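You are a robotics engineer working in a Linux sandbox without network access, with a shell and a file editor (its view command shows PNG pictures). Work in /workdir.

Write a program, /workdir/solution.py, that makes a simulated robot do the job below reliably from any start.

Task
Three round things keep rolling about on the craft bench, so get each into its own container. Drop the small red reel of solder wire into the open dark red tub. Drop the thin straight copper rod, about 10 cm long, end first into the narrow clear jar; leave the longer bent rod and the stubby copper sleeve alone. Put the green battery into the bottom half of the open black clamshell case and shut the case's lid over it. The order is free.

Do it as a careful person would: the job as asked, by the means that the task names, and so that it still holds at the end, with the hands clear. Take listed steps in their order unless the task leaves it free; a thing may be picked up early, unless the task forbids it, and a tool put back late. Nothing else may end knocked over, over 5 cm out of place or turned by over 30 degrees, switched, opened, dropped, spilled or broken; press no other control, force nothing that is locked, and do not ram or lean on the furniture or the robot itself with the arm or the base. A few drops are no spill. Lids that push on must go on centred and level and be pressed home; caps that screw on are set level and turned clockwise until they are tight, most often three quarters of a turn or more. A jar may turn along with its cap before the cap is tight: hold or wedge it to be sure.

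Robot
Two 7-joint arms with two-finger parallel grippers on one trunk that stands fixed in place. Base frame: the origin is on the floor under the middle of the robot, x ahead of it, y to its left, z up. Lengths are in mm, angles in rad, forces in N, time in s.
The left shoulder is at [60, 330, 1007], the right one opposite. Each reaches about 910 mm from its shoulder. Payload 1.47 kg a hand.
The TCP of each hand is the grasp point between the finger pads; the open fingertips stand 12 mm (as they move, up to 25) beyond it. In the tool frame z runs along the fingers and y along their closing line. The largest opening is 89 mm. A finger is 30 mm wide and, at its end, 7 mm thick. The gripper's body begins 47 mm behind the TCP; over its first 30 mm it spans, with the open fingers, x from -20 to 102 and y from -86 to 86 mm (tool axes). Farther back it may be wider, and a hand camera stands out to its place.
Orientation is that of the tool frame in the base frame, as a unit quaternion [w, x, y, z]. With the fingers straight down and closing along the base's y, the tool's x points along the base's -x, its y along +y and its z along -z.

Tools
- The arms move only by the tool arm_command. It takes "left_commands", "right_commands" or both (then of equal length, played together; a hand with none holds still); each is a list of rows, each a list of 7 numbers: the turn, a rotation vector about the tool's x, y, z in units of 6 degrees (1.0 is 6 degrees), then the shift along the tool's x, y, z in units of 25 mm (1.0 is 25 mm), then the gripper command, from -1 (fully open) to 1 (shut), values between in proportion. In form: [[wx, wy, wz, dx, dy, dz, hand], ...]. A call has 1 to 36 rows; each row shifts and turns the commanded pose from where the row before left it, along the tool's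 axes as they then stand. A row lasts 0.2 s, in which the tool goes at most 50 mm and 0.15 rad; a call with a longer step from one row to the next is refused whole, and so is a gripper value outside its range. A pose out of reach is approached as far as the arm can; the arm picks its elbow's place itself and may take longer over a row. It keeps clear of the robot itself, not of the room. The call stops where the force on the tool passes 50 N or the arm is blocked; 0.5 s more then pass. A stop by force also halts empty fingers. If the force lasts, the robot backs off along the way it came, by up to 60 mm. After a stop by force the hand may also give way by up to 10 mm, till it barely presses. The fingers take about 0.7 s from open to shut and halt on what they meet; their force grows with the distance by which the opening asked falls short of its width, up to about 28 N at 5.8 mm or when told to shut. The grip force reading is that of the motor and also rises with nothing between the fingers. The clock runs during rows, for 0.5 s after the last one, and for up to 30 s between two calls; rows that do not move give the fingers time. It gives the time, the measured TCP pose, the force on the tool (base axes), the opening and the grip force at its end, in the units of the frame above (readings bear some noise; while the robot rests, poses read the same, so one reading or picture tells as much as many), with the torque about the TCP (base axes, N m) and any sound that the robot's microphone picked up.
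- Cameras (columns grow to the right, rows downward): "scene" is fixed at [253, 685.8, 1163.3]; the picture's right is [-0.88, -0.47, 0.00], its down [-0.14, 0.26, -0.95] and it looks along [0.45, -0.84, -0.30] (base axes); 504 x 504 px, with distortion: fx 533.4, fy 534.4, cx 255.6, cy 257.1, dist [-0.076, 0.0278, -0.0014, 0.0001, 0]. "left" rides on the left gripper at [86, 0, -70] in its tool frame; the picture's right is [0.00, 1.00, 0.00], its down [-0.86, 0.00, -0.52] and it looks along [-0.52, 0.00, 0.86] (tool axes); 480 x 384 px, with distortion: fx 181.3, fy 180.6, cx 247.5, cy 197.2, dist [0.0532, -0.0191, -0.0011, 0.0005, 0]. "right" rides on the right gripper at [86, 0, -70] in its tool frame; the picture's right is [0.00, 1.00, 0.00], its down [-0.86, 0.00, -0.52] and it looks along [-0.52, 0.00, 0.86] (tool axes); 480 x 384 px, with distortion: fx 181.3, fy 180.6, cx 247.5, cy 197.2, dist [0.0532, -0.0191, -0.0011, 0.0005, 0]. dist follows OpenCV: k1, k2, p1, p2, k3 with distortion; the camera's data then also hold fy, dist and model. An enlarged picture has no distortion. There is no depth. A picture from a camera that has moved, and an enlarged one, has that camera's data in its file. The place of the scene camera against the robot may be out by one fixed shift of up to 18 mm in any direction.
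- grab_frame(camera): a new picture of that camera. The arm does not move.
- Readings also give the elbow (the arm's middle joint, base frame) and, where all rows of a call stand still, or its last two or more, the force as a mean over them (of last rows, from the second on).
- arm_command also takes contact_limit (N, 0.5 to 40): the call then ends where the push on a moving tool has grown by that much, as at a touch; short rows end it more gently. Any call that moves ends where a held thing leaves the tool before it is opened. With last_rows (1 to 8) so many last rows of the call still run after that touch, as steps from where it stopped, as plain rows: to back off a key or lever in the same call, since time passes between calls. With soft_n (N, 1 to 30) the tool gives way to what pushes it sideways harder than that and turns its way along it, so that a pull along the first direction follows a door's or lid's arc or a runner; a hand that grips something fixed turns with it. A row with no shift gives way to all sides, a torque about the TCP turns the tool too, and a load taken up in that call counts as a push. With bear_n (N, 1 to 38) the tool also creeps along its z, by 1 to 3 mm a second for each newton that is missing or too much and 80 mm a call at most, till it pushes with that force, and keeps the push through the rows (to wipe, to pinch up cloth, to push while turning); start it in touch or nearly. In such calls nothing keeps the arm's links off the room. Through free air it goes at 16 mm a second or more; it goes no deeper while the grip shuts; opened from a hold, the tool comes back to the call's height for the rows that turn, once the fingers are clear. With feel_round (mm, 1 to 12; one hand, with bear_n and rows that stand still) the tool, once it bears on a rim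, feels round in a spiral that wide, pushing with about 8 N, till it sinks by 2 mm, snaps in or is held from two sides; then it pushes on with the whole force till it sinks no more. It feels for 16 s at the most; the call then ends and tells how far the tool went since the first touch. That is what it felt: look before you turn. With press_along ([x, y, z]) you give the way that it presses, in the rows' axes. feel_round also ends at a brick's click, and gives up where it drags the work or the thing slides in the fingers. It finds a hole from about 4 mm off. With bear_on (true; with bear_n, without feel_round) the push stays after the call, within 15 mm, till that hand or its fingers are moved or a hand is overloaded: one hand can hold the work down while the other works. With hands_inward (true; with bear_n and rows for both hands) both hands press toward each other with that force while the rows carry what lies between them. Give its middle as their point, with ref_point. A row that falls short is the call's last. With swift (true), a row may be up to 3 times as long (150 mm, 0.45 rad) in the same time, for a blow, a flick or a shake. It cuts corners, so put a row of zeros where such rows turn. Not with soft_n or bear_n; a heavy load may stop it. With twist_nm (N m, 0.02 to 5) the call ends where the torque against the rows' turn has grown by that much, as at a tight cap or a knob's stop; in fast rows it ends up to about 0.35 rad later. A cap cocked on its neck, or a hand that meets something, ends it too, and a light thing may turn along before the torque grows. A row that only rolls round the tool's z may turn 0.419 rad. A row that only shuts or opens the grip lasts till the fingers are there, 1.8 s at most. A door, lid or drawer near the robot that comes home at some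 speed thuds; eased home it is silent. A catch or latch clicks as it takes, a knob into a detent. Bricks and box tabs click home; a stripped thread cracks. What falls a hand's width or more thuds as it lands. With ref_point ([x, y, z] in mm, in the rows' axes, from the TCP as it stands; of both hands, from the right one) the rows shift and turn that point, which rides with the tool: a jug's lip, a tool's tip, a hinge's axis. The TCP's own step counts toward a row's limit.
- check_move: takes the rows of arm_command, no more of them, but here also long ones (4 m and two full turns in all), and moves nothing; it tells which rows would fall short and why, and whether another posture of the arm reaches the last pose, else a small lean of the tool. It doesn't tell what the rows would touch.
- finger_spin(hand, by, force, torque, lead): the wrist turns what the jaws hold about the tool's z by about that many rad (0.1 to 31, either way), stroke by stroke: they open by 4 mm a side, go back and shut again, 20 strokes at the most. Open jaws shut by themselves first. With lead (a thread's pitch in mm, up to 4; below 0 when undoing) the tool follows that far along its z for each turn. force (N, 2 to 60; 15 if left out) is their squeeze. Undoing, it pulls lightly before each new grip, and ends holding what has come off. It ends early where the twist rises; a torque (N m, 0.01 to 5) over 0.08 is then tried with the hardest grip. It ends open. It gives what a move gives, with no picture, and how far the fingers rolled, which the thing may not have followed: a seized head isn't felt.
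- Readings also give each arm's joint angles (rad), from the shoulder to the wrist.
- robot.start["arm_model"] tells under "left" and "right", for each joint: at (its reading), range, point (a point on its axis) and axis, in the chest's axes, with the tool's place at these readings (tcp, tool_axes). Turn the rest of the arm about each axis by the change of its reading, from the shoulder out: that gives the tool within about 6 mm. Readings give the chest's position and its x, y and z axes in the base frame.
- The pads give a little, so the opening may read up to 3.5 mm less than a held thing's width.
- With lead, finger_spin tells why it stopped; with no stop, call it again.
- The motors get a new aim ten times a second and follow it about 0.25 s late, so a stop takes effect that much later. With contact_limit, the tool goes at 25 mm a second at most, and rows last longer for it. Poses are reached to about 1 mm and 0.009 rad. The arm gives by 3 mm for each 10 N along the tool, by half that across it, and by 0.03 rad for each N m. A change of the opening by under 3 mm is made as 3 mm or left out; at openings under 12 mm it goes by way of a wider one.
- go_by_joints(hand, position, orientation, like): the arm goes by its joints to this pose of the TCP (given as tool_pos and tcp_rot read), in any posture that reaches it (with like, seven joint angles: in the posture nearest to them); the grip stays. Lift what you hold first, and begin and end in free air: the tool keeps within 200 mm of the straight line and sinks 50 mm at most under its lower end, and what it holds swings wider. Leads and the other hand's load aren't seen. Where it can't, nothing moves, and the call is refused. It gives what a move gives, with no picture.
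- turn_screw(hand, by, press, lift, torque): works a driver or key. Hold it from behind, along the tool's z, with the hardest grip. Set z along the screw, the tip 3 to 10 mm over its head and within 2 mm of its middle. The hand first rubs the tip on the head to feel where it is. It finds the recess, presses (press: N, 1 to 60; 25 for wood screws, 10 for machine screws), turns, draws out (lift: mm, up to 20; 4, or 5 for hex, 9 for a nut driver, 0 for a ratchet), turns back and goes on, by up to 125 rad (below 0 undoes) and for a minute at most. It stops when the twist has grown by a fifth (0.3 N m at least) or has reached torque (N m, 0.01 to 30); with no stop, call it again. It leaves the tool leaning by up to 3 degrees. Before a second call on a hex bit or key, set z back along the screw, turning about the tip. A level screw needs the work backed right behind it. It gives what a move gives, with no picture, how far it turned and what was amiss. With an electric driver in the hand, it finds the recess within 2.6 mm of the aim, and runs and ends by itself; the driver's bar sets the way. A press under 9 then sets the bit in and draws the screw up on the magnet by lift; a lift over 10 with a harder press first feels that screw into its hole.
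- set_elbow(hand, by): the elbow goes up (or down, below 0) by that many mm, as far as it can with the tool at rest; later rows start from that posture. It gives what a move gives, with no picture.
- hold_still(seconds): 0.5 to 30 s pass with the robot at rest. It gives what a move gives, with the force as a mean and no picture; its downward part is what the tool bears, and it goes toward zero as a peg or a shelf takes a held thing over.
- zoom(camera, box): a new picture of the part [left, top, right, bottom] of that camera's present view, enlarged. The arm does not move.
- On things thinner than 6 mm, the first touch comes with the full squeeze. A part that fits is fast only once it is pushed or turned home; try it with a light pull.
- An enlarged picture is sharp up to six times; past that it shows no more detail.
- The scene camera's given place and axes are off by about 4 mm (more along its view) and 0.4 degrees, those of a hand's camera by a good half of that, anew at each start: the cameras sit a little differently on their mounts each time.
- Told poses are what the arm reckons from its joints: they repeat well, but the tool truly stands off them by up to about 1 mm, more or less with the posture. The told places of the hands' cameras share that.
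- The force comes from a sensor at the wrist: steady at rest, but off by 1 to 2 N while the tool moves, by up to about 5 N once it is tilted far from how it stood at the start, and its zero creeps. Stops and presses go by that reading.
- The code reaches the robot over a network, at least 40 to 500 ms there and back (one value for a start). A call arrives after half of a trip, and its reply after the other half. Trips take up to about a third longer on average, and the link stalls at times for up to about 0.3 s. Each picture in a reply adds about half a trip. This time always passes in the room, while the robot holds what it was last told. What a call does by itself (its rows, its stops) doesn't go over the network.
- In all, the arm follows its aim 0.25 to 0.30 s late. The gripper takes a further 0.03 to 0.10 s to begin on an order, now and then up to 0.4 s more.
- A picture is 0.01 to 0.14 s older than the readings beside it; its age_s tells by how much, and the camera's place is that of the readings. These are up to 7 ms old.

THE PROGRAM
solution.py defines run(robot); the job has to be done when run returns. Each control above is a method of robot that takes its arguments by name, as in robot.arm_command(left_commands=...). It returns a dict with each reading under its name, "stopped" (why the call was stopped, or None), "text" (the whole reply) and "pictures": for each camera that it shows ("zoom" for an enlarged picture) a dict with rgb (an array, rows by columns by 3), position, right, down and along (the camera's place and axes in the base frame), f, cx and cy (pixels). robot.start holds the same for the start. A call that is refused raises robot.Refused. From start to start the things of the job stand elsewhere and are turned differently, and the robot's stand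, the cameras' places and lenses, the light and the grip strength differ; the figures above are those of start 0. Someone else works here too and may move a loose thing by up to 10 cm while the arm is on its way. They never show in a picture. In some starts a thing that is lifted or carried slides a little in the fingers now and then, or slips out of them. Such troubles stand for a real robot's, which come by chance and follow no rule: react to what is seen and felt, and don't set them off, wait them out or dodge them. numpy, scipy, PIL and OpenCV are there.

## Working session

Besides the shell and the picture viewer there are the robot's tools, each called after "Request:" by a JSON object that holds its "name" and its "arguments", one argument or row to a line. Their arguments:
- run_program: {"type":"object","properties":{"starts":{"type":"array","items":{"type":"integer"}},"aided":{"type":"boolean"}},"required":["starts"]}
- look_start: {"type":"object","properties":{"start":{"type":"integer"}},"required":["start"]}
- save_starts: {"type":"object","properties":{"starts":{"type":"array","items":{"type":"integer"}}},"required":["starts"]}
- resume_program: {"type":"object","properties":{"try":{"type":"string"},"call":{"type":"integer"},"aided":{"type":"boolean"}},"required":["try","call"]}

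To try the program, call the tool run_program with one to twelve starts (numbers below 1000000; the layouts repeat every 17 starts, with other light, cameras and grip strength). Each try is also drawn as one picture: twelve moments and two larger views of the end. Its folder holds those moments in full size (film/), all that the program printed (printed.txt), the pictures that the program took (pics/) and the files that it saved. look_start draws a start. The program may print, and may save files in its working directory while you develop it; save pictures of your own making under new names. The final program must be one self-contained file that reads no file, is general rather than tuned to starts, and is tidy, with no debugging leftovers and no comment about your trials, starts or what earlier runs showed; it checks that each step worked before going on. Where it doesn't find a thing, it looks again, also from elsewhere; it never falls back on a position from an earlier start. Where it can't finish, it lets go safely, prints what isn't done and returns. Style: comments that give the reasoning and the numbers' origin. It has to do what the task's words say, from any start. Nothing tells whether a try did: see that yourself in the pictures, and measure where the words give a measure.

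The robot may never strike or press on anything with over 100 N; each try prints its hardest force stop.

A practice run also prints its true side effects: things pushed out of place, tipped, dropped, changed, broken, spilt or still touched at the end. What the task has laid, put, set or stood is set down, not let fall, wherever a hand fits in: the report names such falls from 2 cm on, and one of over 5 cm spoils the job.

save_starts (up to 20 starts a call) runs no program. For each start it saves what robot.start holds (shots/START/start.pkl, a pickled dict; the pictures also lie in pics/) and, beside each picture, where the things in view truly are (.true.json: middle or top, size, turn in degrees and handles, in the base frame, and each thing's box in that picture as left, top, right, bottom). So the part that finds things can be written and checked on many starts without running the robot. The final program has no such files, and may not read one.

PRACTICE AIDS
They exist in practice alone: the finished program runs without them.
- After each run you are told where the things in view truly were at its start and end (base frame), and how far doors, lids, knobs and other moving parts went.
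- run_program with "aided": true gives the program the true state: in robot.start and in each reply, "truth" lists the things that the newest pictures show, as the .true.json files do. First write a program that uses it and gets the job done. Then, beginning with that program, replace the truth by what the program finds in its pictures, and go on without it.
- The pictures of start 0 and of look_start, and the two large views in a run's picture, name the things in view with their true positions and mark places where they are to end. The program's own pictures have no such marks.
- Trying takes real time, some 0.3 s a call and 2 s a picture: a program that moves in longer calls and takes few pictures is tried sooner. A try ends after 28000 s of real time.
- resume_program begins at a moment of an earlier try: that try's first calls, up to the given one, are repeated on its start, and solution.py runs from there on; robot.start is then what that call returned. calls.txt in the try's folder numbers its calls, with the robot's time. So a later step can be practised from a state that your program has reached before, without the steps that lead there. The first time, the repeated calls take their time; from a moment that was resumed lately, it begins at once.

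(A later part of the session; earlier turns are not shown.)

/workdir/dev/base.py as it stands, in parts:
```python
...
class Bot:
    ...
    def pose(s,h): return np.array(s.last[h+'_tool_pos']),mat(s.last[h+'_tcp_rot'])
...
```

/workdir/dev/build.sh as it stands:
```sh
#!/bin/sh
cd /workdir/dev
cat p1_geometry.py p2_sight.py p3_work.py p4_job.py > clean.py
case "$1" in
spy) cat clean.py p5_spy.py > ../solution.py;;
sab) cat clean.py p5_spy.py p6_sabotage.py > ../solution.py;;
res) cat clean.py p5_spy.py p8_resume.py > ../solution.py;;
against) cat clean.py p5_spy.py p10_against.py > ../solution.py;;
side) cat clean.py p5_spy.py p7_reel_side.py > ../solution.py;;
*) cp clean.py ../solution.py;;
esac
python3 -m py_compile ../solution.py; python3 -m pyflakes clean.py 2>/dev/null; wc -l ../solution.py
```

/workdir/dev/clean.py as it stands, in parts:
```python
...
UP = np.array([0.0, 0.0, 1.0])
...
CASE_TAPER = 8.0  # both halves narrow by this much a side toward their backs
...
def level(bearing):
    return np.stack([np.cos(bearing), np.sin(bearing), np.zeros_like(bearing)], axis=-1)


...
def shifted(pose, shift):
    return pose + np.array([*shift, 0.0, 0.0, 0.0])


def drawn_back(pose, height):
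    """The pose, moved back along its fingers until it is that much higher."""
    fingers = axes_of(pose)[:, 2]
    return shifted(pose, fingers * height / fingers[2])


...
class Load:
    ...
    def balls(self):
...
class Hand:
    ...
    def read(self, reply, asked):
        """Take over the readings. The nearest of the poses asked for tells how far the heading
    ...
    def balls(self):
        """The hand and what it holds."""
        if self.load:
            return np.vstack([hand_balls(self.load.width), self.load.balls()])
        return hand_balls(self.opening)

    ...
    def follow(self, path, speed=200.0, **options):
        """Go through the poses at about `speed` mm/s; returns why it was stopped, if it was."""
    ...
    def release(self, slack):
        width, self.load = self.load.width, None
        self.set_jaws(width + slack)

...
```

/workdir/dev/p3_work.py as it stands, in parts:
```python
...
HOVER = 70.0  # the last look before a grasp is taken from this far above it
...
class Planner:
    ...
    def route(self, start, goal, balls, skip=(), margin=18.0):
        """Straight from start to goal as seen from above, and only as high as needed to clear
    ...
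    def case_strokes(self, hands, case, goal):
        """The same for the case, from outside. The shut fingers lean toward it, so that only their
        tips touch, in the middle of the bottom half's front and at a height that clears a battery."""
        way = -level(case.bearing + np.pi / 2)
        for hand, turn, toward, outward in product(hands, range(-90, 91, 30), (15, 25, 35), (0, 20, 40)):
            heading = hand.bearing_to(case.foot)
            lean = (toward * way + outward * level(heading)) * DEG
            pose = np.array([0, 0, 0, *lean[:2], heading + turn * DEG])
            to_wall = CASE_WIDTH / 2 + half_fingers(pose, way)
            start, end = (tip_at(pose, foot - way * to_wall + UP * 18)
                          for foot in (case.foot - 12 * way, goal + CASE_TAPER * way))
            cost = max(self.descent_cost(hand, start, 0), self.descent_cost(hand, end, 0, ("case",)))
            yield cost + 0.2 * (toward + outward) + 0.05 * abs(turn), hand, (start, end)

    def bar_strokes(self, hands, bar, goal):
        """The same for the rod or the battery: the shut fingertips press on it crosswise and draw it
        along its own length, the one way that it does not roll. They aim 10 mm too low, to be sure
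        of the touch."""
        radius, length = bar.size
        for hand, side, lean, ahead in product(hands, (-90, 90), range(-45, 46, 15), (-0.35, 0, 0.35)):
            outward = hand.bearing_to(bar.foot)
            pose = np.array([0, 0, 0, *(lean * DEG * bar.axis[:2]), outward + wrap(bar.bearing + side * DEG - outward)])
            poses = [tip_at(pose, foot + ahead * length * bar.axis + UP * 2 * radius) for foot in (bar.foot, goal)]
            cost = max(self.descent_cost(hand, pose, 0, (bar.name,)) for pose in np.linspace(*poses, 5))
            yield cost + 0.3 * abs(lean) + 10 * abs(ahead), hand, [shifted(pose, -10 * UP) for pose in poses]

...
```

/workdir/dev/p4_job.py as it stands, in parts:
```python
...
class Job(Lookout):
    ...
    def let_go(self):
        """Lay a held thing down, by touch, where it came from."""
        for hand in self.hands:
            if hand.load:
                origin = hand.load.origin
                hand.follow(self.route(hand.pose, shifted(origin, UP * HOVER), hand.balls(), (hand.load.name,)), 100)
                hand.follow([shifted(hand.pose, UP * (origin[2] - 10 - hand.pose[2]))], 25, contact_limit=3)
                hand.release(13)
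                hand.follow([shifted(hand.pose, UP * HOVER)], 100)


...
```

```bash
cd /workdir/dev; python3 - <<'EOF'
def sub(f,a,b,n=1):
    s=open(f).read(); assert s.count(a)==n,(f,a,s.count(a)); open(f,'w').write(s.replace(a,b))
sub('p3_work.py','''hand, [shifted(pose, -10 * UP) for pose in poses]''','''hand, [drawn_back(pose, -10) for pose in poses]''')
sub('p4_job.py','''                origin = hand.load.origin
                hand.follow(self.route(hand.pose, shifted(origin, UP * HOVER), hand.balls(), (hand.load.name,)), 100)
                hand.follow([shifted(hand.pose, UP * (origin[2] - 10 - hand.pose[2]))], 25, contact_limit=3)
                hand.release(13)
                hand.follow([shifted(hand.pose, UP * HOVER)], 100)
''','''                above, below = (drawn_back(hand.load.origin, height) for height in (HOVER, -10))
                hand.follow(self.route(hand.pose, above, hand.balls(), (hand.load.name,))[:-1], 100)
                hand.follow([above, below], 22, contact_limit=3)
                hand.release(13)
                hand.follow([above], 100)
''')
EOF
./build.sh sab; awk 'length>120' clean.py
```

```text
1528 ../solution.py
```

Request:
{"name": "run_program", "arguments": {
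  "starts": [176,177,122,125,178,179],
  "aided": true
}}

```text
start 176: the program ran to its end; ended at 547 s after 283 calls; force stops 0; side effects: none; picture: runs/034_start176/film.png
truly, at the start (base frame, mm): solder wire reel middle [609.0, -45.0, 739.0], turned -180.0 degrees; dark red tub middle [740.0, 150.0, 767.0], turned -180.0 degrees; rechargeable battery middle [610.0, 90.0, 732.0], turned -180.0 degrees; shell case top [746.0, -136.0, 727.0], turned -162.0 degrees; short copper rod middle [680.0, 15.0, 728.0], turned -180.0 degrees; clear parts jar middle [800.0, 20.0, 771.0], turned -180.0 degrees; clamshell case lid middle [771.0, -213.0, 809.0], turned to 95.0 degrees (shut 0.0, open 95.0)
truly, at the end (base frame, mm): solder wire reel middle [749.0, 155.0, 743.0], turned -162.0 degrees; dark red tub middle [742.0, 151.0, 767.0], turned -178.0 degrees; rechargeable battery middle [743.0, -139.0, 734.0], turned -124.0 degrees; shell case top [746.0, -136.0, 727.0], turned -162.0 degrees; short copper rod middle [798.0, 21.0, 779.0], turned -123.0 degrees; clear parts jar middle [800.0, 20.0, 771.0], turned -180.0 degrees; clamshell case lid middle [746.0, -135.0, 779.0], turned to -0.0 degrees (shut 0.0, open 95.0); copper sleeve middle [630.0, -290.0, 729.0], turned -180.0 degrees; black clamshell case middle [746.0, -136.0, 739.0], turned -162.0 degrees; pliers middle [698.0, -402.0, 731.0], turned -175.0 degrees; grey bench mat middle [802.0, 253.0, 724.0], turned -180.0 degrees; cross screwdriver middle [670.0, -500.0, 738.0], turned -176.0 degrees; bent copper rod middle [839.0, 294.0, 727.0], turned 176.0 degrees
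truly, parts that move: clamshell case lid turns from 0 (shut) to 95 (open) degrees: 95 at the start, -0 to 95 on the way, -0 at the end
SABOTAGE battery [666. 116.] 52 True
   now [666.0, 114.0, 732.0] -128.0 tub [742.0, 151.0, 767.0] nudged [-0. -0.] call 66
SABOTAGE rod [729.  92.] 1 True
   now [729.0, 92.0, 728.0] -178.0 tub [742.0, 151.0, 767.0] nudged [-0. -0.] call 178

start 177: the program ran to its end; ended at 419 s after 236 calls; force stops 0; side effects: none; picture: runs/034_start177/film.png
truly, at the start (base frame, mm): solder wire reel middle [609.0, -95.0, 739.0], turned -180.0 degrees; dark red tub middle [740.0, 100.0, 767.0], turned -180.0 degrees; rechargeable battery middle [610.0, 40.0, 732.0], turned -180.0 degrees; shell case top [746.0, -186.0, 727.0], turned -162.0 degrees; short copper rod middle [680.0, -35.0, 728.0], turned -180.0 degrees; clear parts jar middle [800.0, -30.0, 771.0], turned -180.0 degrees; clamshell case lid middle [771.0, -263.0, 809.0], turned to 95.0 degrees (shut 0.0, open 95.0)
truly, at the end (base frame, mm): solder wire reel middle [744.0, 98.0, 743.0], turned -161.0 degrees; dark red tub middle [740.0, 99.0, 767.0], turned 179.0 degrees; rechargeable battery middle [756.0, -226.0, 734.0], turned -127.0 degrees; shell case top [759.0, -225.0, 727.0], turned -162.0 degrees; short copper rod middle [796.0, -24.0, 778.0], turned -38.0 degrees; clear parts jar middle [800.0, -30.0, 771.0], turned -180.0 degrees; clamshell case lid middle [759.0, -224.0, 779.0], turned to -0.0 degrees (shut 0.0, open 95.0); copper sleeve middle [630.0, -340.0, 729.0], turned -180.0 degrees; black clamshell case middle [759.0, -225.0, 739.0], turned -162.0 degrees; grey bench mat middle [802.0, 203.0, 724.0], turned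 -180.0 degrees; pliers middle [698.0, -452.0, 731.0], turned -175.0 degrees; 45 mm steel nail middle [725.0, 433.0, 728.0], turned 150.0 degrees; bent copper rod middle [839.0, 244.0, 727.0], turned 176.0 degrees
truly, parts that move: clamshell case lid turns from 0 (shut) to 95 (open) degrees: 95 at the start, -0 to 95 on the way, -0 at the end
SABOTAGE battery [682.  45.] 1 True
   now [674.0, 44.0, 732.0] 180.0 tub [740.0, 99.0, 767.0] nudged [-0. -0.] call 66
SABOTAGE rod [ 736. -105.] 43 True
   now [738.0, -102.0, 728.0] -137.0 tub [740.0, 99.0, 767.0] nudged [-0. -0.] call 178

start 122: the program ran to its end; ended at 421 s after 243 calls; force stops 0; side effects: none; picture: runs/034_start122/film.png
truly, at the start (base frame, mm): solder wire reel middle [609.0, -45.0, 739.0], turned 180.0 degrees; dark red tub middle [740.0, 150.0, 767.0], turned 180.0 degrees; rechargeable battery middle [610.0, 90.0, 732.0], turned 180.0 degrees; shell case top [746.0, -136.0, 727.0], turned -162.0 degrees; short copper rod middle [680.0, 15.0, 728.0], turned 180.0 degrees; clear parts jar middle [800.0, 20.0, 771.0], turned 180.0 degrees; clamshell case lid middle [770.0, -214.0, 809.0], turned to 95.0 degrees (shut 0.0, open 95.0); copper sleeve middle [630.0, -290.0, 729.0], turned 180.0 degrees
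truly, at the end (base frame, mm): solder wire reel middle [747.0, 153.0, 743.0], turned -161.0 degrees; dark red tub middle [742.0, 151.0, 767.0], turned -178.0 degrees; rechargeable battery middle [746.0, -140.0, 734.0], turned -124.0 degrees; short copper rod middle [801.0, 25.0, 779.0], turned -116.0 degrees; clear parts jar middle [800.0, 20.0, 771.0], turned 180.0 degrees; clamshell case lid middle [746.0, -135.0, 779.0], turned to -0.0 degrees (shut 0.0, open 95.0); copper sleeve middle [630.0, -290.0, 729.0], turned 180.0 degrees; black clamshell case middle [746.0, -136.0, 739.0], turned -162.0 degrees; pliers middle [698.0, -403.0, 731.0], turned -175.0 degrees; grey bench mat middle [802.0, 253.0, 724.0], turned 180.0 degrees; cross screwdriver middle [670.0, -500.0, 738.0], turned -176.0 degrees; bent copper rod middle [839.0, 293.0, 727.0], turned 176.0 degrees
truly, parts that move: clamshell case lid turns from 0 (shut) to 95 (open) degrees: 95 at the start, -0 to 95 on the way, -0 at the end
SABOTAGE battery [667. 122.] -13 True
   now [668.0, 122.0, 732.0] 167.0 tub [742.0, 151.0, 767.0] nudged [-0. -0.] call 66
SABOTAGE rod [719. -32.] 69 True
   now [720.0, -30.0, 728.0] -110.0 tub [742.0, 151.0, 767.0] nudged [-0. -0.] call 178

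start 125: the program ran to its end; ended at 429 s after 245 calls; force stops 0; side effects: none; picture: runs/034_start125/film.png
truly, at the start (base frame, mm): solder wire reel middle [609.0, -45.0, 739.0], turned 180.0 degrees; dark red tub middle [740.0, 150.0, 767.0], turned 180.0 degrees; rechargeable battery middle [610.0, 90.0, 732.0], turned 180.0 degrees; shell case top [746.0, -136.0, 727.0], turned -162.0 degrees; short copper rod middle [680.0, 15.0, 728.0], turned 180.0 degrees; clear parts jar middle [800.0, 20.0, 771.0], turned 180.0 degrees; clamshell case lid middle [770.0, -214.0, 809.0], turned to 95.0 degrees (shut 0.0, open 95.0)
truly, at the end (base frame, mm): solder wire reel middle [747.0, 145.0, 743.0], turned -161.0 degrees; dark red tub middle [741.0, 150.0, 767.0], turned -179.0 degrees; rechargeable battery middle [746.0, -142.0, 734.0], turned -124.0 degrees; short copper rod middle [803.0, 18.0, 779.0], turned -57.0 degrees; clear parts jar middle [800.0, 20.0, 771.0], turned 180.0 degrees; clamshell case lid middle [746.0, -135.0, 779.0], turned to -0.0 degrees (shut 0.0, open 95.0); copper sleeve middle [630.0, -290.0, 729.0], turned 180.0 degrees; black clamshell case middle [746.0, -136.0, 739.0], turned -162.0 degrees; pliers middle [698.0, -403.0, 731.0], turned -175.0 degrees; grey bench mat middle [802.0, 253.0, 724.0], turned 180.0 degrees; cross screwdriver middle [670.0, -500.0, 738.0], turned -176.0 degrees; bent copper rod middle [839.0, 293.0, 727.0], turned 176.0 degrees
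truly, parts that move: clamshell case lid turns from 0 (shut) to 95 (open) degrees: 95 at the start, -0 to 95 on the way, -0 at the end
SABOTAGE battery [690.  81.] 82 True
   now [689.0, 78.0, 732.0] -98.0 tub [741.0, 150.0, 767.0] nudged [-0. -0.] call 66
SABOTAGE rod [751.  28.] 89 True
   now [751.0, 28.0, 728.0] -91.0 tub [741.0, 150.0, 767.0] nudged [-0. -0.] call 179

start 178: the program ran to its end; ended at 472 s after 261 calls; force stops 0; side effects: none; picture: runs/034_start178/film.png
truly, at the start (base frame, mm): solder wire reel middle [609.0, -45.0, 739.0], turned 180.0 degrees; dark red tub middle [740.0, 150.0, 767.0], turned 180.0 degrees; rechargeable battery middle [610.0, 90.0, 732.0], turned 180.0 degrees; shell case top [746.0, -136.0, 727.0], turned -162.0 degrees; short copper rod middle [680.0, 15.0, 728.0], turned 180.0 degrees; clear parts jar middle [800.0, 20.0, 771.0], turned 180.0 degrees; clamshell case lid middle [770.0, -214.0, 809.0], turned to 95.0 degrees (shut 0.0, open 95.0); copper sleeve middle [630.0, -290.0, 729.0], turned 180.0 degrees
truly, at the end (base frame, mm): solder wire reel middle [732.0, 183.0, 743.0], turned -127.0 degrees; dark red tub middle [740.0, 182.0, 767.0], turned 180.0 degrees; rechargeable battery middle [749.0, -172.0, 734.0], turned 148.0 degrees; shell case top [758.0, -175.0, 727.0], turned -162.0 degrees; short copper rod middle [804.0, 12.0, 779.0], turned -61.0 degrees; clear parts jar middle [801.0, 20.0, 771.0], turned 180.0 degrees; clamshell case lid middle [758.0, -175.0, 780.0], turned to 0.3 degrees (shut 0.0, open 95.0); copper sleeve middle [630.0, -290.0, 729.0], turned 180.0 degrees; black clamshell case middle [758.0, -175.0, 739.0], turned -162.0 degrees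; pliers middle [698.0, -403.0, 731.0], turned -175.0 degrees; grey bench mat middle [802.0, 253.0, 724.0], turned 180.0 degrees; cross screwdriver middle [670.0, -500.0, 738.0], turned -176.0 degrees
truly, parts that move: clamshell case lid turns from 0 (shut) to 95 (open) degrees: 95 at the start, -0 to 95 on the way, 0.3 at the end
SABOTAGE battery [690.  75.] 21 True
Starting over: the fingers missed the battery
SABOTAGE rod [773.   9.] -57 True
   now [773.0, 10.0, 728.0] 124.0 tub [741.0, 150.0, 767.0] nudged [-1.  3.] call 154

start 179: the program ran to its end; ended at 438 s after 234 calls; force stops 0; side effects: none; picture: runs/034_start179/film.png
truly, at the start (base frame, mm): solder wire reel middle [659.0, -95.0, 739.0], turned 180.0 degrees; dark red tub middle [790.0, 100.0, 767.0], turned 180.0 degrees; rechargeable battery middle [660.0, 40.0, 732.0], turned 180.0 degrees; shell case top [796.0, -186.0, 727.0], turned -162.0 degrees; short copper rod middle [730.0, -35.0, 728.0], turned 180.0 degrees; clear parts jar middle [850.0, -30.0, 771.0], turned 180.0 degrees; clamshell case lid middle [820.0, -264.0, 809.0], turned to 95.0 degrees (shut 0.0, open 95.0); copper sleeve middle [680.0, -340.0, 729.0], turned 180.0 degrees
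truly, at the end (base frame, mm): solder wire reel middle [793.0, 100.0, 743.0], turned -163.0 degrees; dark red tub middle [790.0, 99.0, 767.0], turned 180.0 degrees; rechargeable battery middle [794.0, -189.0, 734.0], turned -129.0 degrees; short copper rod middle [853.0, -32.0, 779.0], turned 159.0 degrees; clear parts jar middle [850.0, -30.0, 771.0], turned 180.0 degrees; clamshell case lid middle [796.0, -185.0, 779.0], turned to -0.0 degrees (shut 0.0, open 95.0); copper sleeve middle [680.0, -340.0, 729.0], turned 180.0 degrees; black clamshell case middle [796.0, -186.0, 739.0], turned -162.0 degrees; grey bench mat middle [852.0, 203.0, 724.0], turned 180.0 degrees
truly, parts that move: clamshell case lid turns from 0 (shut) to 95 (open) degrees: 95 at the start, -0 to 95 on the way, -0 at the end
SABOTAGE battery [709. 108.] 14 True
   now [705.0, 113.0, 732.0] -165.0 tub [790.0, 99.0, 767.0] nudged [-0. -0.] call 66
   STOPPED 110 stopped in row 3 (right hand): the held thing left the tool; the commanded pose is now the measured one
Starting over: the battery slipped out of the fingers
SABOTAGE rod [745.  36.] -74 True
   STOPPED 189 stopped in row 20 (left hand): the held thing left the tool; the commanded pose is now the measured one
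Starting over: the rod slipped out of the fingers
```

```bash
cd /workdir; for d in runs/02[89]_* runs/03[0-4]_*; do [ -f $d/notes.txt ] && grep -q "feel slide" $d/notes.txt && { echo "== $d"; grep -E "feel slide|MOVED (shell case|dark red tub)|approach" $d/notes.txt | grep -B3 -A3 "feel slide" | grep -v "approach.*(" | cut -c1-150; }; done | head -150
```

```text
== runs/028_start160
80  approach battery 0 None
80  approach battery 0 None
85  feel slide left False dz 0.7 tip 743.9 w 0.0 [ 24. -36.  -7.]
86  feel slide left False dz 1.8 tip 745.7 w 0.0 [ 24. -36.  -7.]
191  approach rod 0 None
191  approach rod 0 None
196  feel slide left True dz 8.2 tip 728.1 w 0.0 [ 45.   6. -83.]
198  feel slide left False dz 0.2 tip 728.3 w 0.0 [ 45.   6. -83.]
== runs/028_start161
158  approach rod 0 None
158  approach rod 0 None
163  feel slide left False dz 0.3 tip 743.9 w 0.0 [ 11. -33. -34.]
164  feel slide left False dz 4.0 tip 747.9 w 0.0 [ 11. -34. -34.]
177  approach rod 0 None
177  approach rod 0 None
== runs/028_start162
80  approach battery 0 None
80  approach battery 0 None
85  feel slide right False dz 0.4 tip 743.7 w 0.0 [ 24. -11.  41.]
86  feel slide right False dz 0.2 tip 743.9 w 0.0 [ 24. -11.  41.]
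99  approach battery 0 None
99  approach battery 0 None
== runs/028_start163
80  approach battery 0 None
80  approach battery 0 None
85  feel slide left False dz 1.0 tip 744.3 w 0.0 [ 21. -25. -34.]
86  feel slide left False dz 3.7 tip 747.9 w 0.0 [ 21. -25. -34.]
99  approach battery 0 None
99  approach battery 0 None
104  feel slide left False dz 0.6 tip 743.8 w 0.0 [ 20. -26. -65.]
105  feel slide left False dz 1.5 tip 745.3 w 0.0 [ 21. -26. -65.]
118  approach battery 0 None
118  approach battery 0 None
121  cannot approach right [636. 105. 757.] [ 21. -14.  21.]
== runs/028_start164
80  approach battery 0 None
80  approach battery 0 None
85  feel slide left False dz 0.8 tip 743.9 w 0.0 [ 21. -26.  -5.]
86  feel slide left False dz 3.4 tip 747.3 w 0.0 [ 21. -26.  -4.]
99  approach battery 0 None
99  approach battery 0 None
== runs/028_start165
104  approach battery 0 None
104  approach battery 0 None
109  feel slide left False dz 1.5 tip 744.4 w 0.0 [ 22. -24.  -1.]
110  feel slide left False dz 3.1 tip 747.5 w 0.0 [ 22. -24.  -1.]
== runs/029_start163
80  approach battery 0 None
80  approach battery 0 None
85  feel slide left False dz -0.3 tip 743.0 w 0.0 [ 21. -26. -34.]
86  feel slide left False dz 3.5 tip 746.5 w 0.0 [ 21. -26. -34.]
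== runs/029_start166
100  approach battery 0 None
100  approach battery 0 None
105  feel slide left False dz 1.6 tip 745.0 w 0.0 [  7. -24. -28.]
106  feel slide left True dz 2.9 tip 747.8 w 0.0 [  8. -24. -28.]
211  approach rod 0 None
== runs/029_start167
80  approach battery 0 None
80  approach battery 0 None
85  feel slide left False dz 1.3 tip 744.5 w 0.0 [ 25. -34. -30.]
86  feel slide left False dz 2.1 tip 746.6 w 0.0 [ 25. -34. -30.]
122  approach battery 0 None
122  approach battery 0 None
--
182  approach rod 0 None
182  approach rod 0 None
187  feel slide right False dz -0.3 tip 742.9 w 0.0 [26. -8. 17.]
188  feel slide right False dz 0.6 tip 743.5 w 0.0 [26. -8. 17.]
201  approach rod 0 None
230  cannot approach right [835.  52. 838.] [  55.   49. -138.]
--
266  approach battery 0 None
266  approach battery 0 None
278  feel slide right True dz 8.1 tip 734.5 w 0.0 [ 41.  19. 115.]
280  feel slide right False dz 1.2 tip 735.7 w 0.0 [ 42.  19. 115.]
294  cannot approach right [ 787. -138.  760.] [24. -2. -4.]
295  cannot approach right [ 816. -121.  760.] [31. -2. -4.]
296  cannot approach right [ 818. -121.  760.] [24. -2. -4.]
--
324  cannot approach right [668. 140. 752.] [13.  7. 26.]
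325  cannot approach right [646. 140. 753.] [30.  0.  0.]
325  approach battery 662 None
340  feel slide right True dz 9.2 tip 735.7 w 0.0 [ 14.   7. 116.]
342  feel slide right False dz -0.2 tip 735.4 w 0.0 [ 13.   7. 116.]
356  cannot approach right [ 818. -127.  760.] [31. -3. -5.]
357  cannot approach right [ 790. -144.  760.] [24. -2. -5.]
358  cannot approach right [ 791. -139.  760.] [20. -7. 17.]
--
386  cannot approach right [646. 140. 753.] [30. -0. -0.]
387  cannot approach right [655. 140. 753.] [30. -0. -0.]
387  approach battery 618 None
413  feel slide right True dz 8.9 tip 735.4 w 0.0 [ 27.  13. 116.]
415  feel slide right True dz 0.2 tip 735.5 w 0.0 [ 27.  13. 116.]
429  cannot approach right [ 819. -127.  760.] [31. -3. -5.]
430  cannot approach right [ 790. -144.  760.] [24. -2. -5.]
431  cannot approach right [ 791. -139.  760.] [20. -7. 17.]
--
459  cannot approach right [650. 140. 752.] [15. -0. -0.]
460  cannot approach right [649. 134. 752.] [ 0. 20. -0.]
460  approach battery 592 None
488  feel slide right True dz 8.8 tip 735.3 w 0.0 [ 27.  13. 115.]
490  feel slide right True dz -0.1 tip 735.2 w 0.0 [ 27.  13. 115.]
== runs/029_start168
80  approach battery 0 None
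80  approach battery 0 None
85  feel slide right False dz 0.4 tip 743.9 w 0.0 [ 24.  -9. -15.]
86  feel slide right False dz 3.1 tip 747.0 w 0.0 [ 24.  -9. -15.]
== runs/029_start169
78  approach battery 0 None
78  approach battery 0 None
83  feel slide left False dz 1.3 tip 745.4 w 0.0 [ 23. -24. -27.]
84  feel slide left False dz 3.2 tip 748.6 w 0.0 [ 23. -24. -27.]
97  approach battery 0 None
215  approach rod 0 None
215  approach rod 0 None
220  feel slide left True dz 42.4 tip 760.1 w 0.0 [ 40.  21. -63.]
233  approach rod 0 None
233  approach rod 0 None
253  approach rod 0 None
253  approach rod 0 None
258  feel slide left True dz 41.8 tip 759.4 w 0.0 [ 40.  21. -63.]
271  approach rod 0 None
271  approach rod 0 None
276  feel slide left True dz 8.6 tip 726.2 w 0.0 [ 40.  20. -63.]
278  feel slide left False dz 0.0 tip 726.2 w 0.0 [ 40.  21. -63.]
== runs/029_start170
80  approach battery 0 None
80  approach battery 0 None
85  feel slide left False dz 0.2 tip 743.3 w 0.0 [ 21. -26. -34.]
86  feel slide left False dz 3.2 tip 746.5 w 0.0 [ 21. -26. -35.]
99  approach battery 0 None
99  approach battery 0 None
104  feel slide right True dz 7.0 tip 736.1 w 0.0 [ 14.   4. -74.]
106  feel slide right False dz 0.0 tip 736.0 w 0.0 [ 15.   4. -74.]
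== runs/031_start167
158  approach rod 0 None
158  approach rod 0 None
163  feel slide right True dz 9.6 tip 730.9 w 0.0 [ 14.   5. 108.]
165  feel slide right False dz -3.2 tip 727.5 w 0.0 [ 14.   5. 108.]
== runs/031_start171
80  approach battery 0 None
80  approach battery 0 None
85  feel slide left False dz 0.8 tip 744.1 w 0.0 [ 24. -36. -37.]
86  feel slide left False dz 2.7 tip 746.9 w 0.0 [ 24. -36. -37.]
99  approach battery 0 None
99  approach battery 0 None
104  feel slide right True dz 7.2 tip 736.4 w 0.0 [ 14.   4. -73.]
106  feel slide right False dz 0.0 tip 736.3 w 0.0 [ 15.   4. -73.]
```

```bash
cd /workdir; for d in runs/034_start177 runs/034_start178; do echo "== $d"; grep -E "feel slide|MOVED|approach|SETBACK|SABOT|cannot" $d/notes.txt | cut -c1-150; done; python3 - <<'EOF'
import pickle,glob,numpy as np
for d in sorted(glob.glob('runs/02[89]_*')+glob.glob('runs/03[0-4]_*')):
    try: L=pickle.load(open(d+'/log.pkl','rb'))
    except Exception: continue
    out=[]
    for nm in ('black clamshell case','dark red tub'):
        P=[(e['n'],np.array(e['truth'][nm]['centre'][:2]),e['truth'][nm].get('yaw')) for e in L if nm in e['truth']]
        if not P: continue
        steps=[(b[0],round(float(np.linalg.norm(b[1]-a[1])))) for a,b in zip(P,P[1:]) if np.linalg.norm(b[1]-a[1])>8]
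        if steps: out.append((nm.split()[-1],steps,round(float(np.linalg.norm(P[-1][1]-P[0][1]))),P[-1][2]))
    if out: print(d,out)
EOF
```

```text
== runs/034_start177
14  approach reel 432 ('left', [-38, 10, 0], 24, 0)
30    MOVED solder wire reel [744.0, 98.0, 760.0] -> [744.0, 98.0, 743.0] -161.0 0
48  approach battery 918 ('left', [0, 30, 0], 24, -18)
66 SABOTAGED
74  approach battery 0 None
78  approach battery 174 ('left', [0, 30, 0], 24, -18)
84 SETBACK None
104  approach battery 152 ('right', [0, 10, 0], 24, 0)
160  approach rod 111 ('right', [0, 15, -4], 24, 43)
178 SABOTAGED
186  approach rod 0 None
186  approach rod 0 None
191  feel slide left False dz -0.9 tip 741.8 w 0.0 [ 20. -26. -37.]
192    MOVED rechargeable battery [743.0, -187.0, 734.0] -> [756.0, -226.0, 734.0] -127.0 8
192    MOVED black clamshell case [746.0, -186.0, 739.0] -> [759.0, -225.0, 739.0] -162.0 0
192  feel slide left False dz 0.7 tip 742.5 w 0.0 [ 20. -26. -37.]
209  approach rod 4 ('right', [-180, -10, 0], 24, -37)
223    MOVED short copper rod [807.0, -29.0, 805.0] -> [796.0, -24.0, 778.0] -38.0 94
== runs/034_start178
14  approach reel 216 ('left', [-65, 10, 0], 24, 0)
30    MOVED solder wire reel [738.0, 143.0, 767.0] -> [734.0, 148.0, 743.0] -130.0 0
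48  approach battery 1122 ('right', [0, 15, 0], 24, -18)
51    MOVED rechargeable battery [610.0, 90.0, 732.0] -> [668.0, 55.0, 732.0] 146.0 98
55 SETBACK the fingers missed the battery
71  approach battery 18 ('left', [0, 45, 10], 24, 0)
127  approach rod 51 ('left', [0, 15, 4], 24, -43)
135    MOVED solder wire reel [734.0, 148.0, 743.0] -> [734.0, 147.0, 747.0] -130.0 4
135    MOVED dark red tub [742.0, 147.0, 767.0] -> [743.0, 144.0, 771.0] 177.0 4
136    MOVED solder wire reel [734.0, 147.0, 747.0] -> [734.0, 147.0, 743.0] -129.0 0
136    MOVED dark red tub [743.0, 144.0, 771.0] -> [742.0, 147.0, 767.0] 178.0 0
136    MOVED short copper rod [773.0, 9.0, 741.0] -> [773.0, 10.0, 728.0] 124.0 0
137    MOVED solder wire reel [734.0, 147.0, 743.0] -> [733.0, 150.0, 743.0] -129.0 0
137    MOVED dark red tub [742.0, 147.0, 767.0] -> [741.0, 150.0, 767.0] 178.0 0
148  cannot park left [ 500.  200. 1005.] [40.  0.  0.]
154 SABOTAGED
162  approach rod 0 None
162  approach rod 0 None
167  feel slide left False dz -1.3 tip 741.5 w 0.0 [ 11. -34. -35.]
168    MOVED rechargeable battery [737.0, -133.0, 734.0] -> [749.0, -172.0, 734.0] 148.0 86
168    MOVED black clamshell case [746.0, -136.0, 739.0] -> [758.0, -175.0, 739.0] -162.0 0
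168  feel slide left False dz -0.6 tip 740.9 w 0.0 [ 10. -34. -35.]
181  approach rod 0 None
181  approach rod 0 None
186  feel slide left False dz -1.0 tip 783.2 w 0.0 [ 10.  -3. -15.]
187    MOVED solder wire reel [733.0, 150.0, 743.0] -> [730.0, 175.0, 748.0] -130.0 6
187    MOVED dark red tub [741.0, 150.0, 767.0] -> [737.0, 178.0, 772.0] 177.0 6
187  feel slide left False dz 0.6 tip 783.8 w 0.0 [ 10.  -3. -15.]
188    MOVED solder wire reel [730.0, 175.0, 748.0] -> [732.0, 183.0, 743.0] -127.0 0
188    MOVED dark red tub [737.0, 178.0, 772.0] -> [740.0, 182.0, 767.0] 180.0 0
200  approach rod 0 None
204  approach rod 9 ('left', [0, 15, 4], 13, -43)
210 SETBACK None
230  approach rod 64 ('left', [0, 17, 0], 24, -37)
247    MOVED short copper rod [800.0, 20.0, 809.0] -> [804.0, 12.0, 779.0] -61.0 86
runs/028_start160 [('case', [(92, 22)], 22, -161.0)]
runs/028_start161 [('case', [(170, 25)], 25, -164.0)]
runs/028_start162 [('case', [(92, 20)], 20, -159.0)]
runs/028_start163 [('case', [(92, 14)], 27, -161.0)]
runs/028_start164 [('case', [(92, 19)], 20, -160.0)]
runs/028_start165 [('case', [(116, 21)], 21, -160.0)]
runs/029_start163 [('case', [(92, 22)], 22, -164.0)]
runs/029_start166 [('case', [(112, 23)], 26, -162.0)]
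runs/029_start167 [('case', [(92, 30), (138, 12), (194, 19)], 40, -152.0)]
runs/029_start168 [('case', [(92, 26)], 26, -159.0)]
runs/029_start169 [('case', [(90, 23)], 27, -163.0)]
runs/029_start170 [('case', [(92, 23)], 23, -162.0)]
runs/031_start171 [('case', [(92, 22)], 22, -162.0)]
runs/031_start172 [('case', [(118, 15)], 18, -163.0)]
runs/031_start173 [('case', [(117, 21)], 21, -162.0)]
runs/031_start175 [('case', [(92, 24)], 24, -162.0)]
runs/032_start176 [('tub', [(70, 9), (109, 35)], 31, 176.0)]
runs/032_start177 [('case', [(196, 35)], 35, -164.0)]
runs/034_start177 [('case', [(198, 41)], 41, -162.0)]
runs/034_start178 [('case', [(174, 41)], 41, -162.0), ('tub', [(193, 32)], 32, 180.0)]
```

```bash
cd /workdir; python3 - <<'EOF'
import pickle,numpy as np
from PIL import Image
L=pickle.load(open('runs/034_start177/log.pkl','rb'))
sel=[e for e in L if 178<e['n']<=199 and 'survey' in e['tag']][:4]
W=Image.new('RGB',(1280,1024))
for k,e in enumerate(sel):
    im=Image.fromarray(list(e['pictures'].values())[0]['rgb']); im=Image.fromarray((255*(np.asarray(im)/255.)**0.55).astype('uint8')).resize((640,512),Image.LANCZOS); W.paste(im,(640*(k%2),512*(k//2)))
W.save('dev/m.png')
EOF
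```

```text
(no output)
```

View /workdir/dev/m.png

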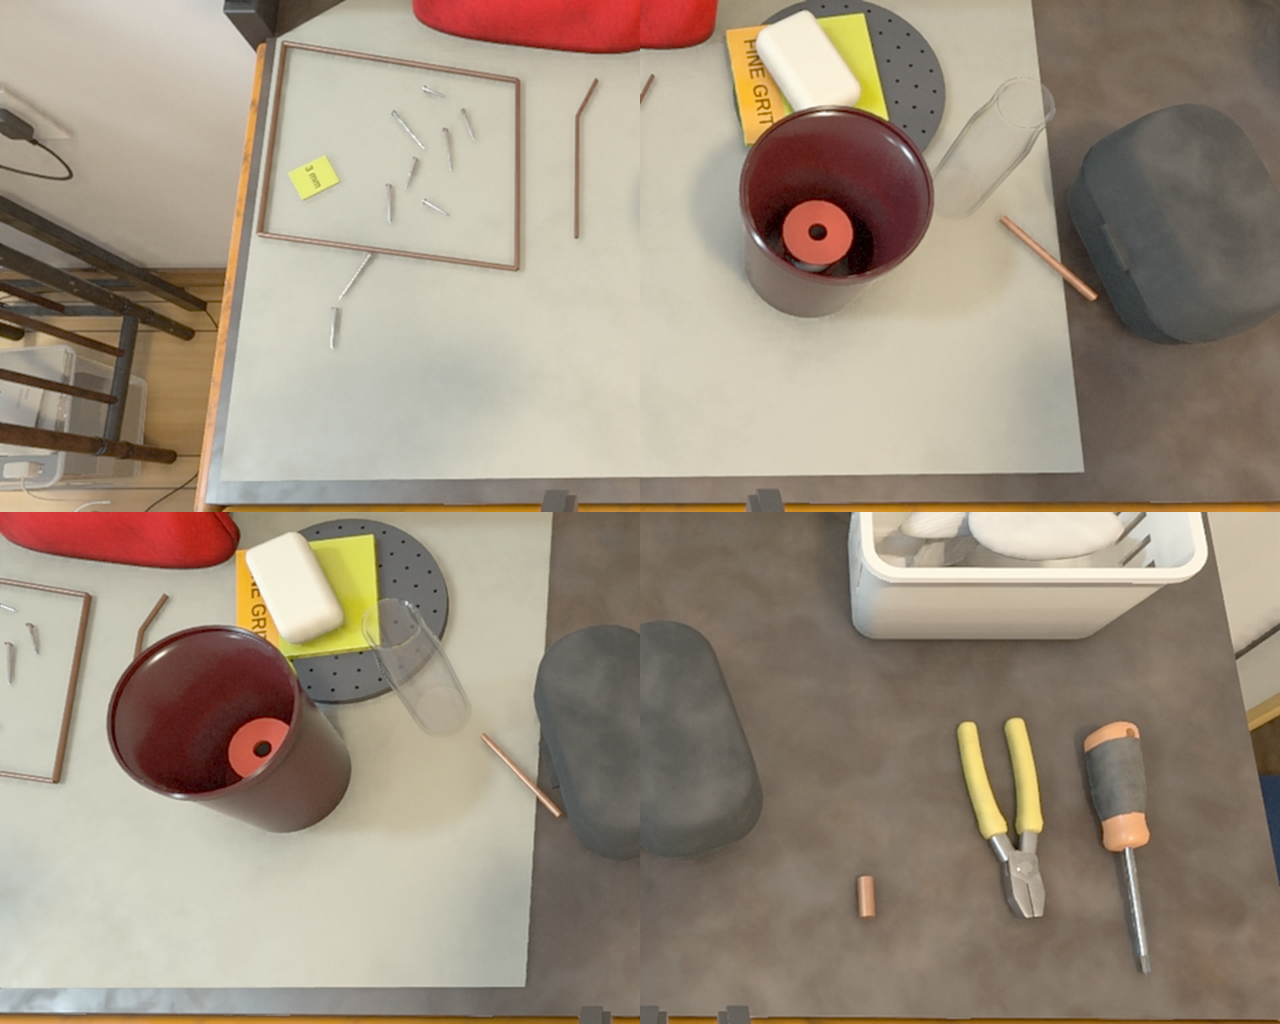

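```bash
cd /workdir/dev; python3 - <<'EOF'
def sub(f,a,b,n=1):
    s=open(f).read(); assert s.count(a)==n,(f,a,s.count(a)); open(f,'w').write(s.replace(a,b))
sub('p3_work.py','''        way = -level(case.bearing + np.pi / 2)
        for hand, turn, toward''','''        way = -level(case.bearing + np.pi / 2)
        inset = CASE_TAPER if case.lid else -4.0  # a shut lid's lip stands out there, and is met first
        for hand, turn, toward''')
sub('p3_work.py','''for foot in (case.foot - 12 * way, goal + CASE_TAPER * way))''','''for foot in (case.foot + (inset - 20) * way, goal + inset * way))''')
EOF
./build.sh sab; awk 'length>120' clean.py; cat p10_against.py
```

```text
1529 ../solution.py


# dev only: rolls the battery and the rod against the case before their turn
_transfer=Job.transfer
RNG=None; DONE=set()
def transfer(self,name):
    global RNG
    if RNG is None: RNG=np.random.default_rng(int(SPY.start['pictures']['left']['rgb'].sum()))
    if name in('battery','rod') and name not in DONE:
        DONE.add(name); home=self.things[name]; c=self.things['case']; f=level(c.bearing+np.pi/2)
        for _ in range(30):
            T=replace(home,foot=c.foot+level(c.bearing)*RNG.uniform(-70,20)+f*(54+(52 if name=='rod' else 40)),bearing=c.bearing+RNG.normal()*0.1)
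            opts=[(k,h,s,self.grasp(T,s)[1].origin) for k,h,s,_ in self.transfers(self.hands,home) if self.grasp_cost(h,T,s,-3)<np.inf]
            fl=[]
            for hand,turn,tw,out in product(self.hands,(-20,0,20),(15,25),(10,25,40)):
                lean=(-tw*f+out*level(hand.bearing_to(T.foot)))*DEG; p=np.array([0,0,0,*lean[:2],c.bearing+turn*DEG])
                a,b=(tip_at(p,x+UP*1.5) for x in (T.foot+f*24,T.foot-f*(30 if name=='rod' else 18)))
                fl.append((max(self.cost(hand,q,hand_balls(0),(name,),room=0) for q in(a,b))+0.3*out+abs(turn),hand,a,b))
            fl=cheapest(fl)
            if opts and fl: break
        way=self.approach(home,opts)
        print('SABOTAGE',name,np.round(T.foot[:2]),round(T.bearing/DEG),bool(way),len(fl))
        if way:
            hand,style,goal=way; self.pick_up(hand,name,style)
            goal=self.grasp(replace(T,foot=np.array([*T.foot[:2],self.bench])),style)[1].origin
            hand.move(self.route(hand.pose,drawn_back(goal,70),hand.balls(),(name,)),100); hand.follow([shifted(goal,UP*1.)],25)
            hand.release(6); hand.follow([drawn_back(hand.pose,70)],60); self.things[name]=T
            for _,hand,a,b in fl[:8]:
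                self.stand_by(self.other(hand),c); path=self.route(hand.pose,shifted(a,UP*70),hand_balls(0))
                if hand.can_follow([*path,a,b]):
                    hand.opening=0; hand.move(path); hand.feel(a); hand.follow([b],130); hand.follow([shifted(a,UP*10),path[-1]],100); break
            self.survey(*LOOKOUTS[0]); t=SPY.truth[NAMES[name]]; d=np.array(t['centre'])-SPY.truth['black clamshell case']['centre']
            print('   now',t['centre'],t['yaw'],'front',round(d@f),'along',round(d@level(c.bearing)),'call',SPY.n); say('SABOTAGED')
            return
    _transfer(self,name)
Job.transfer=transfer
```

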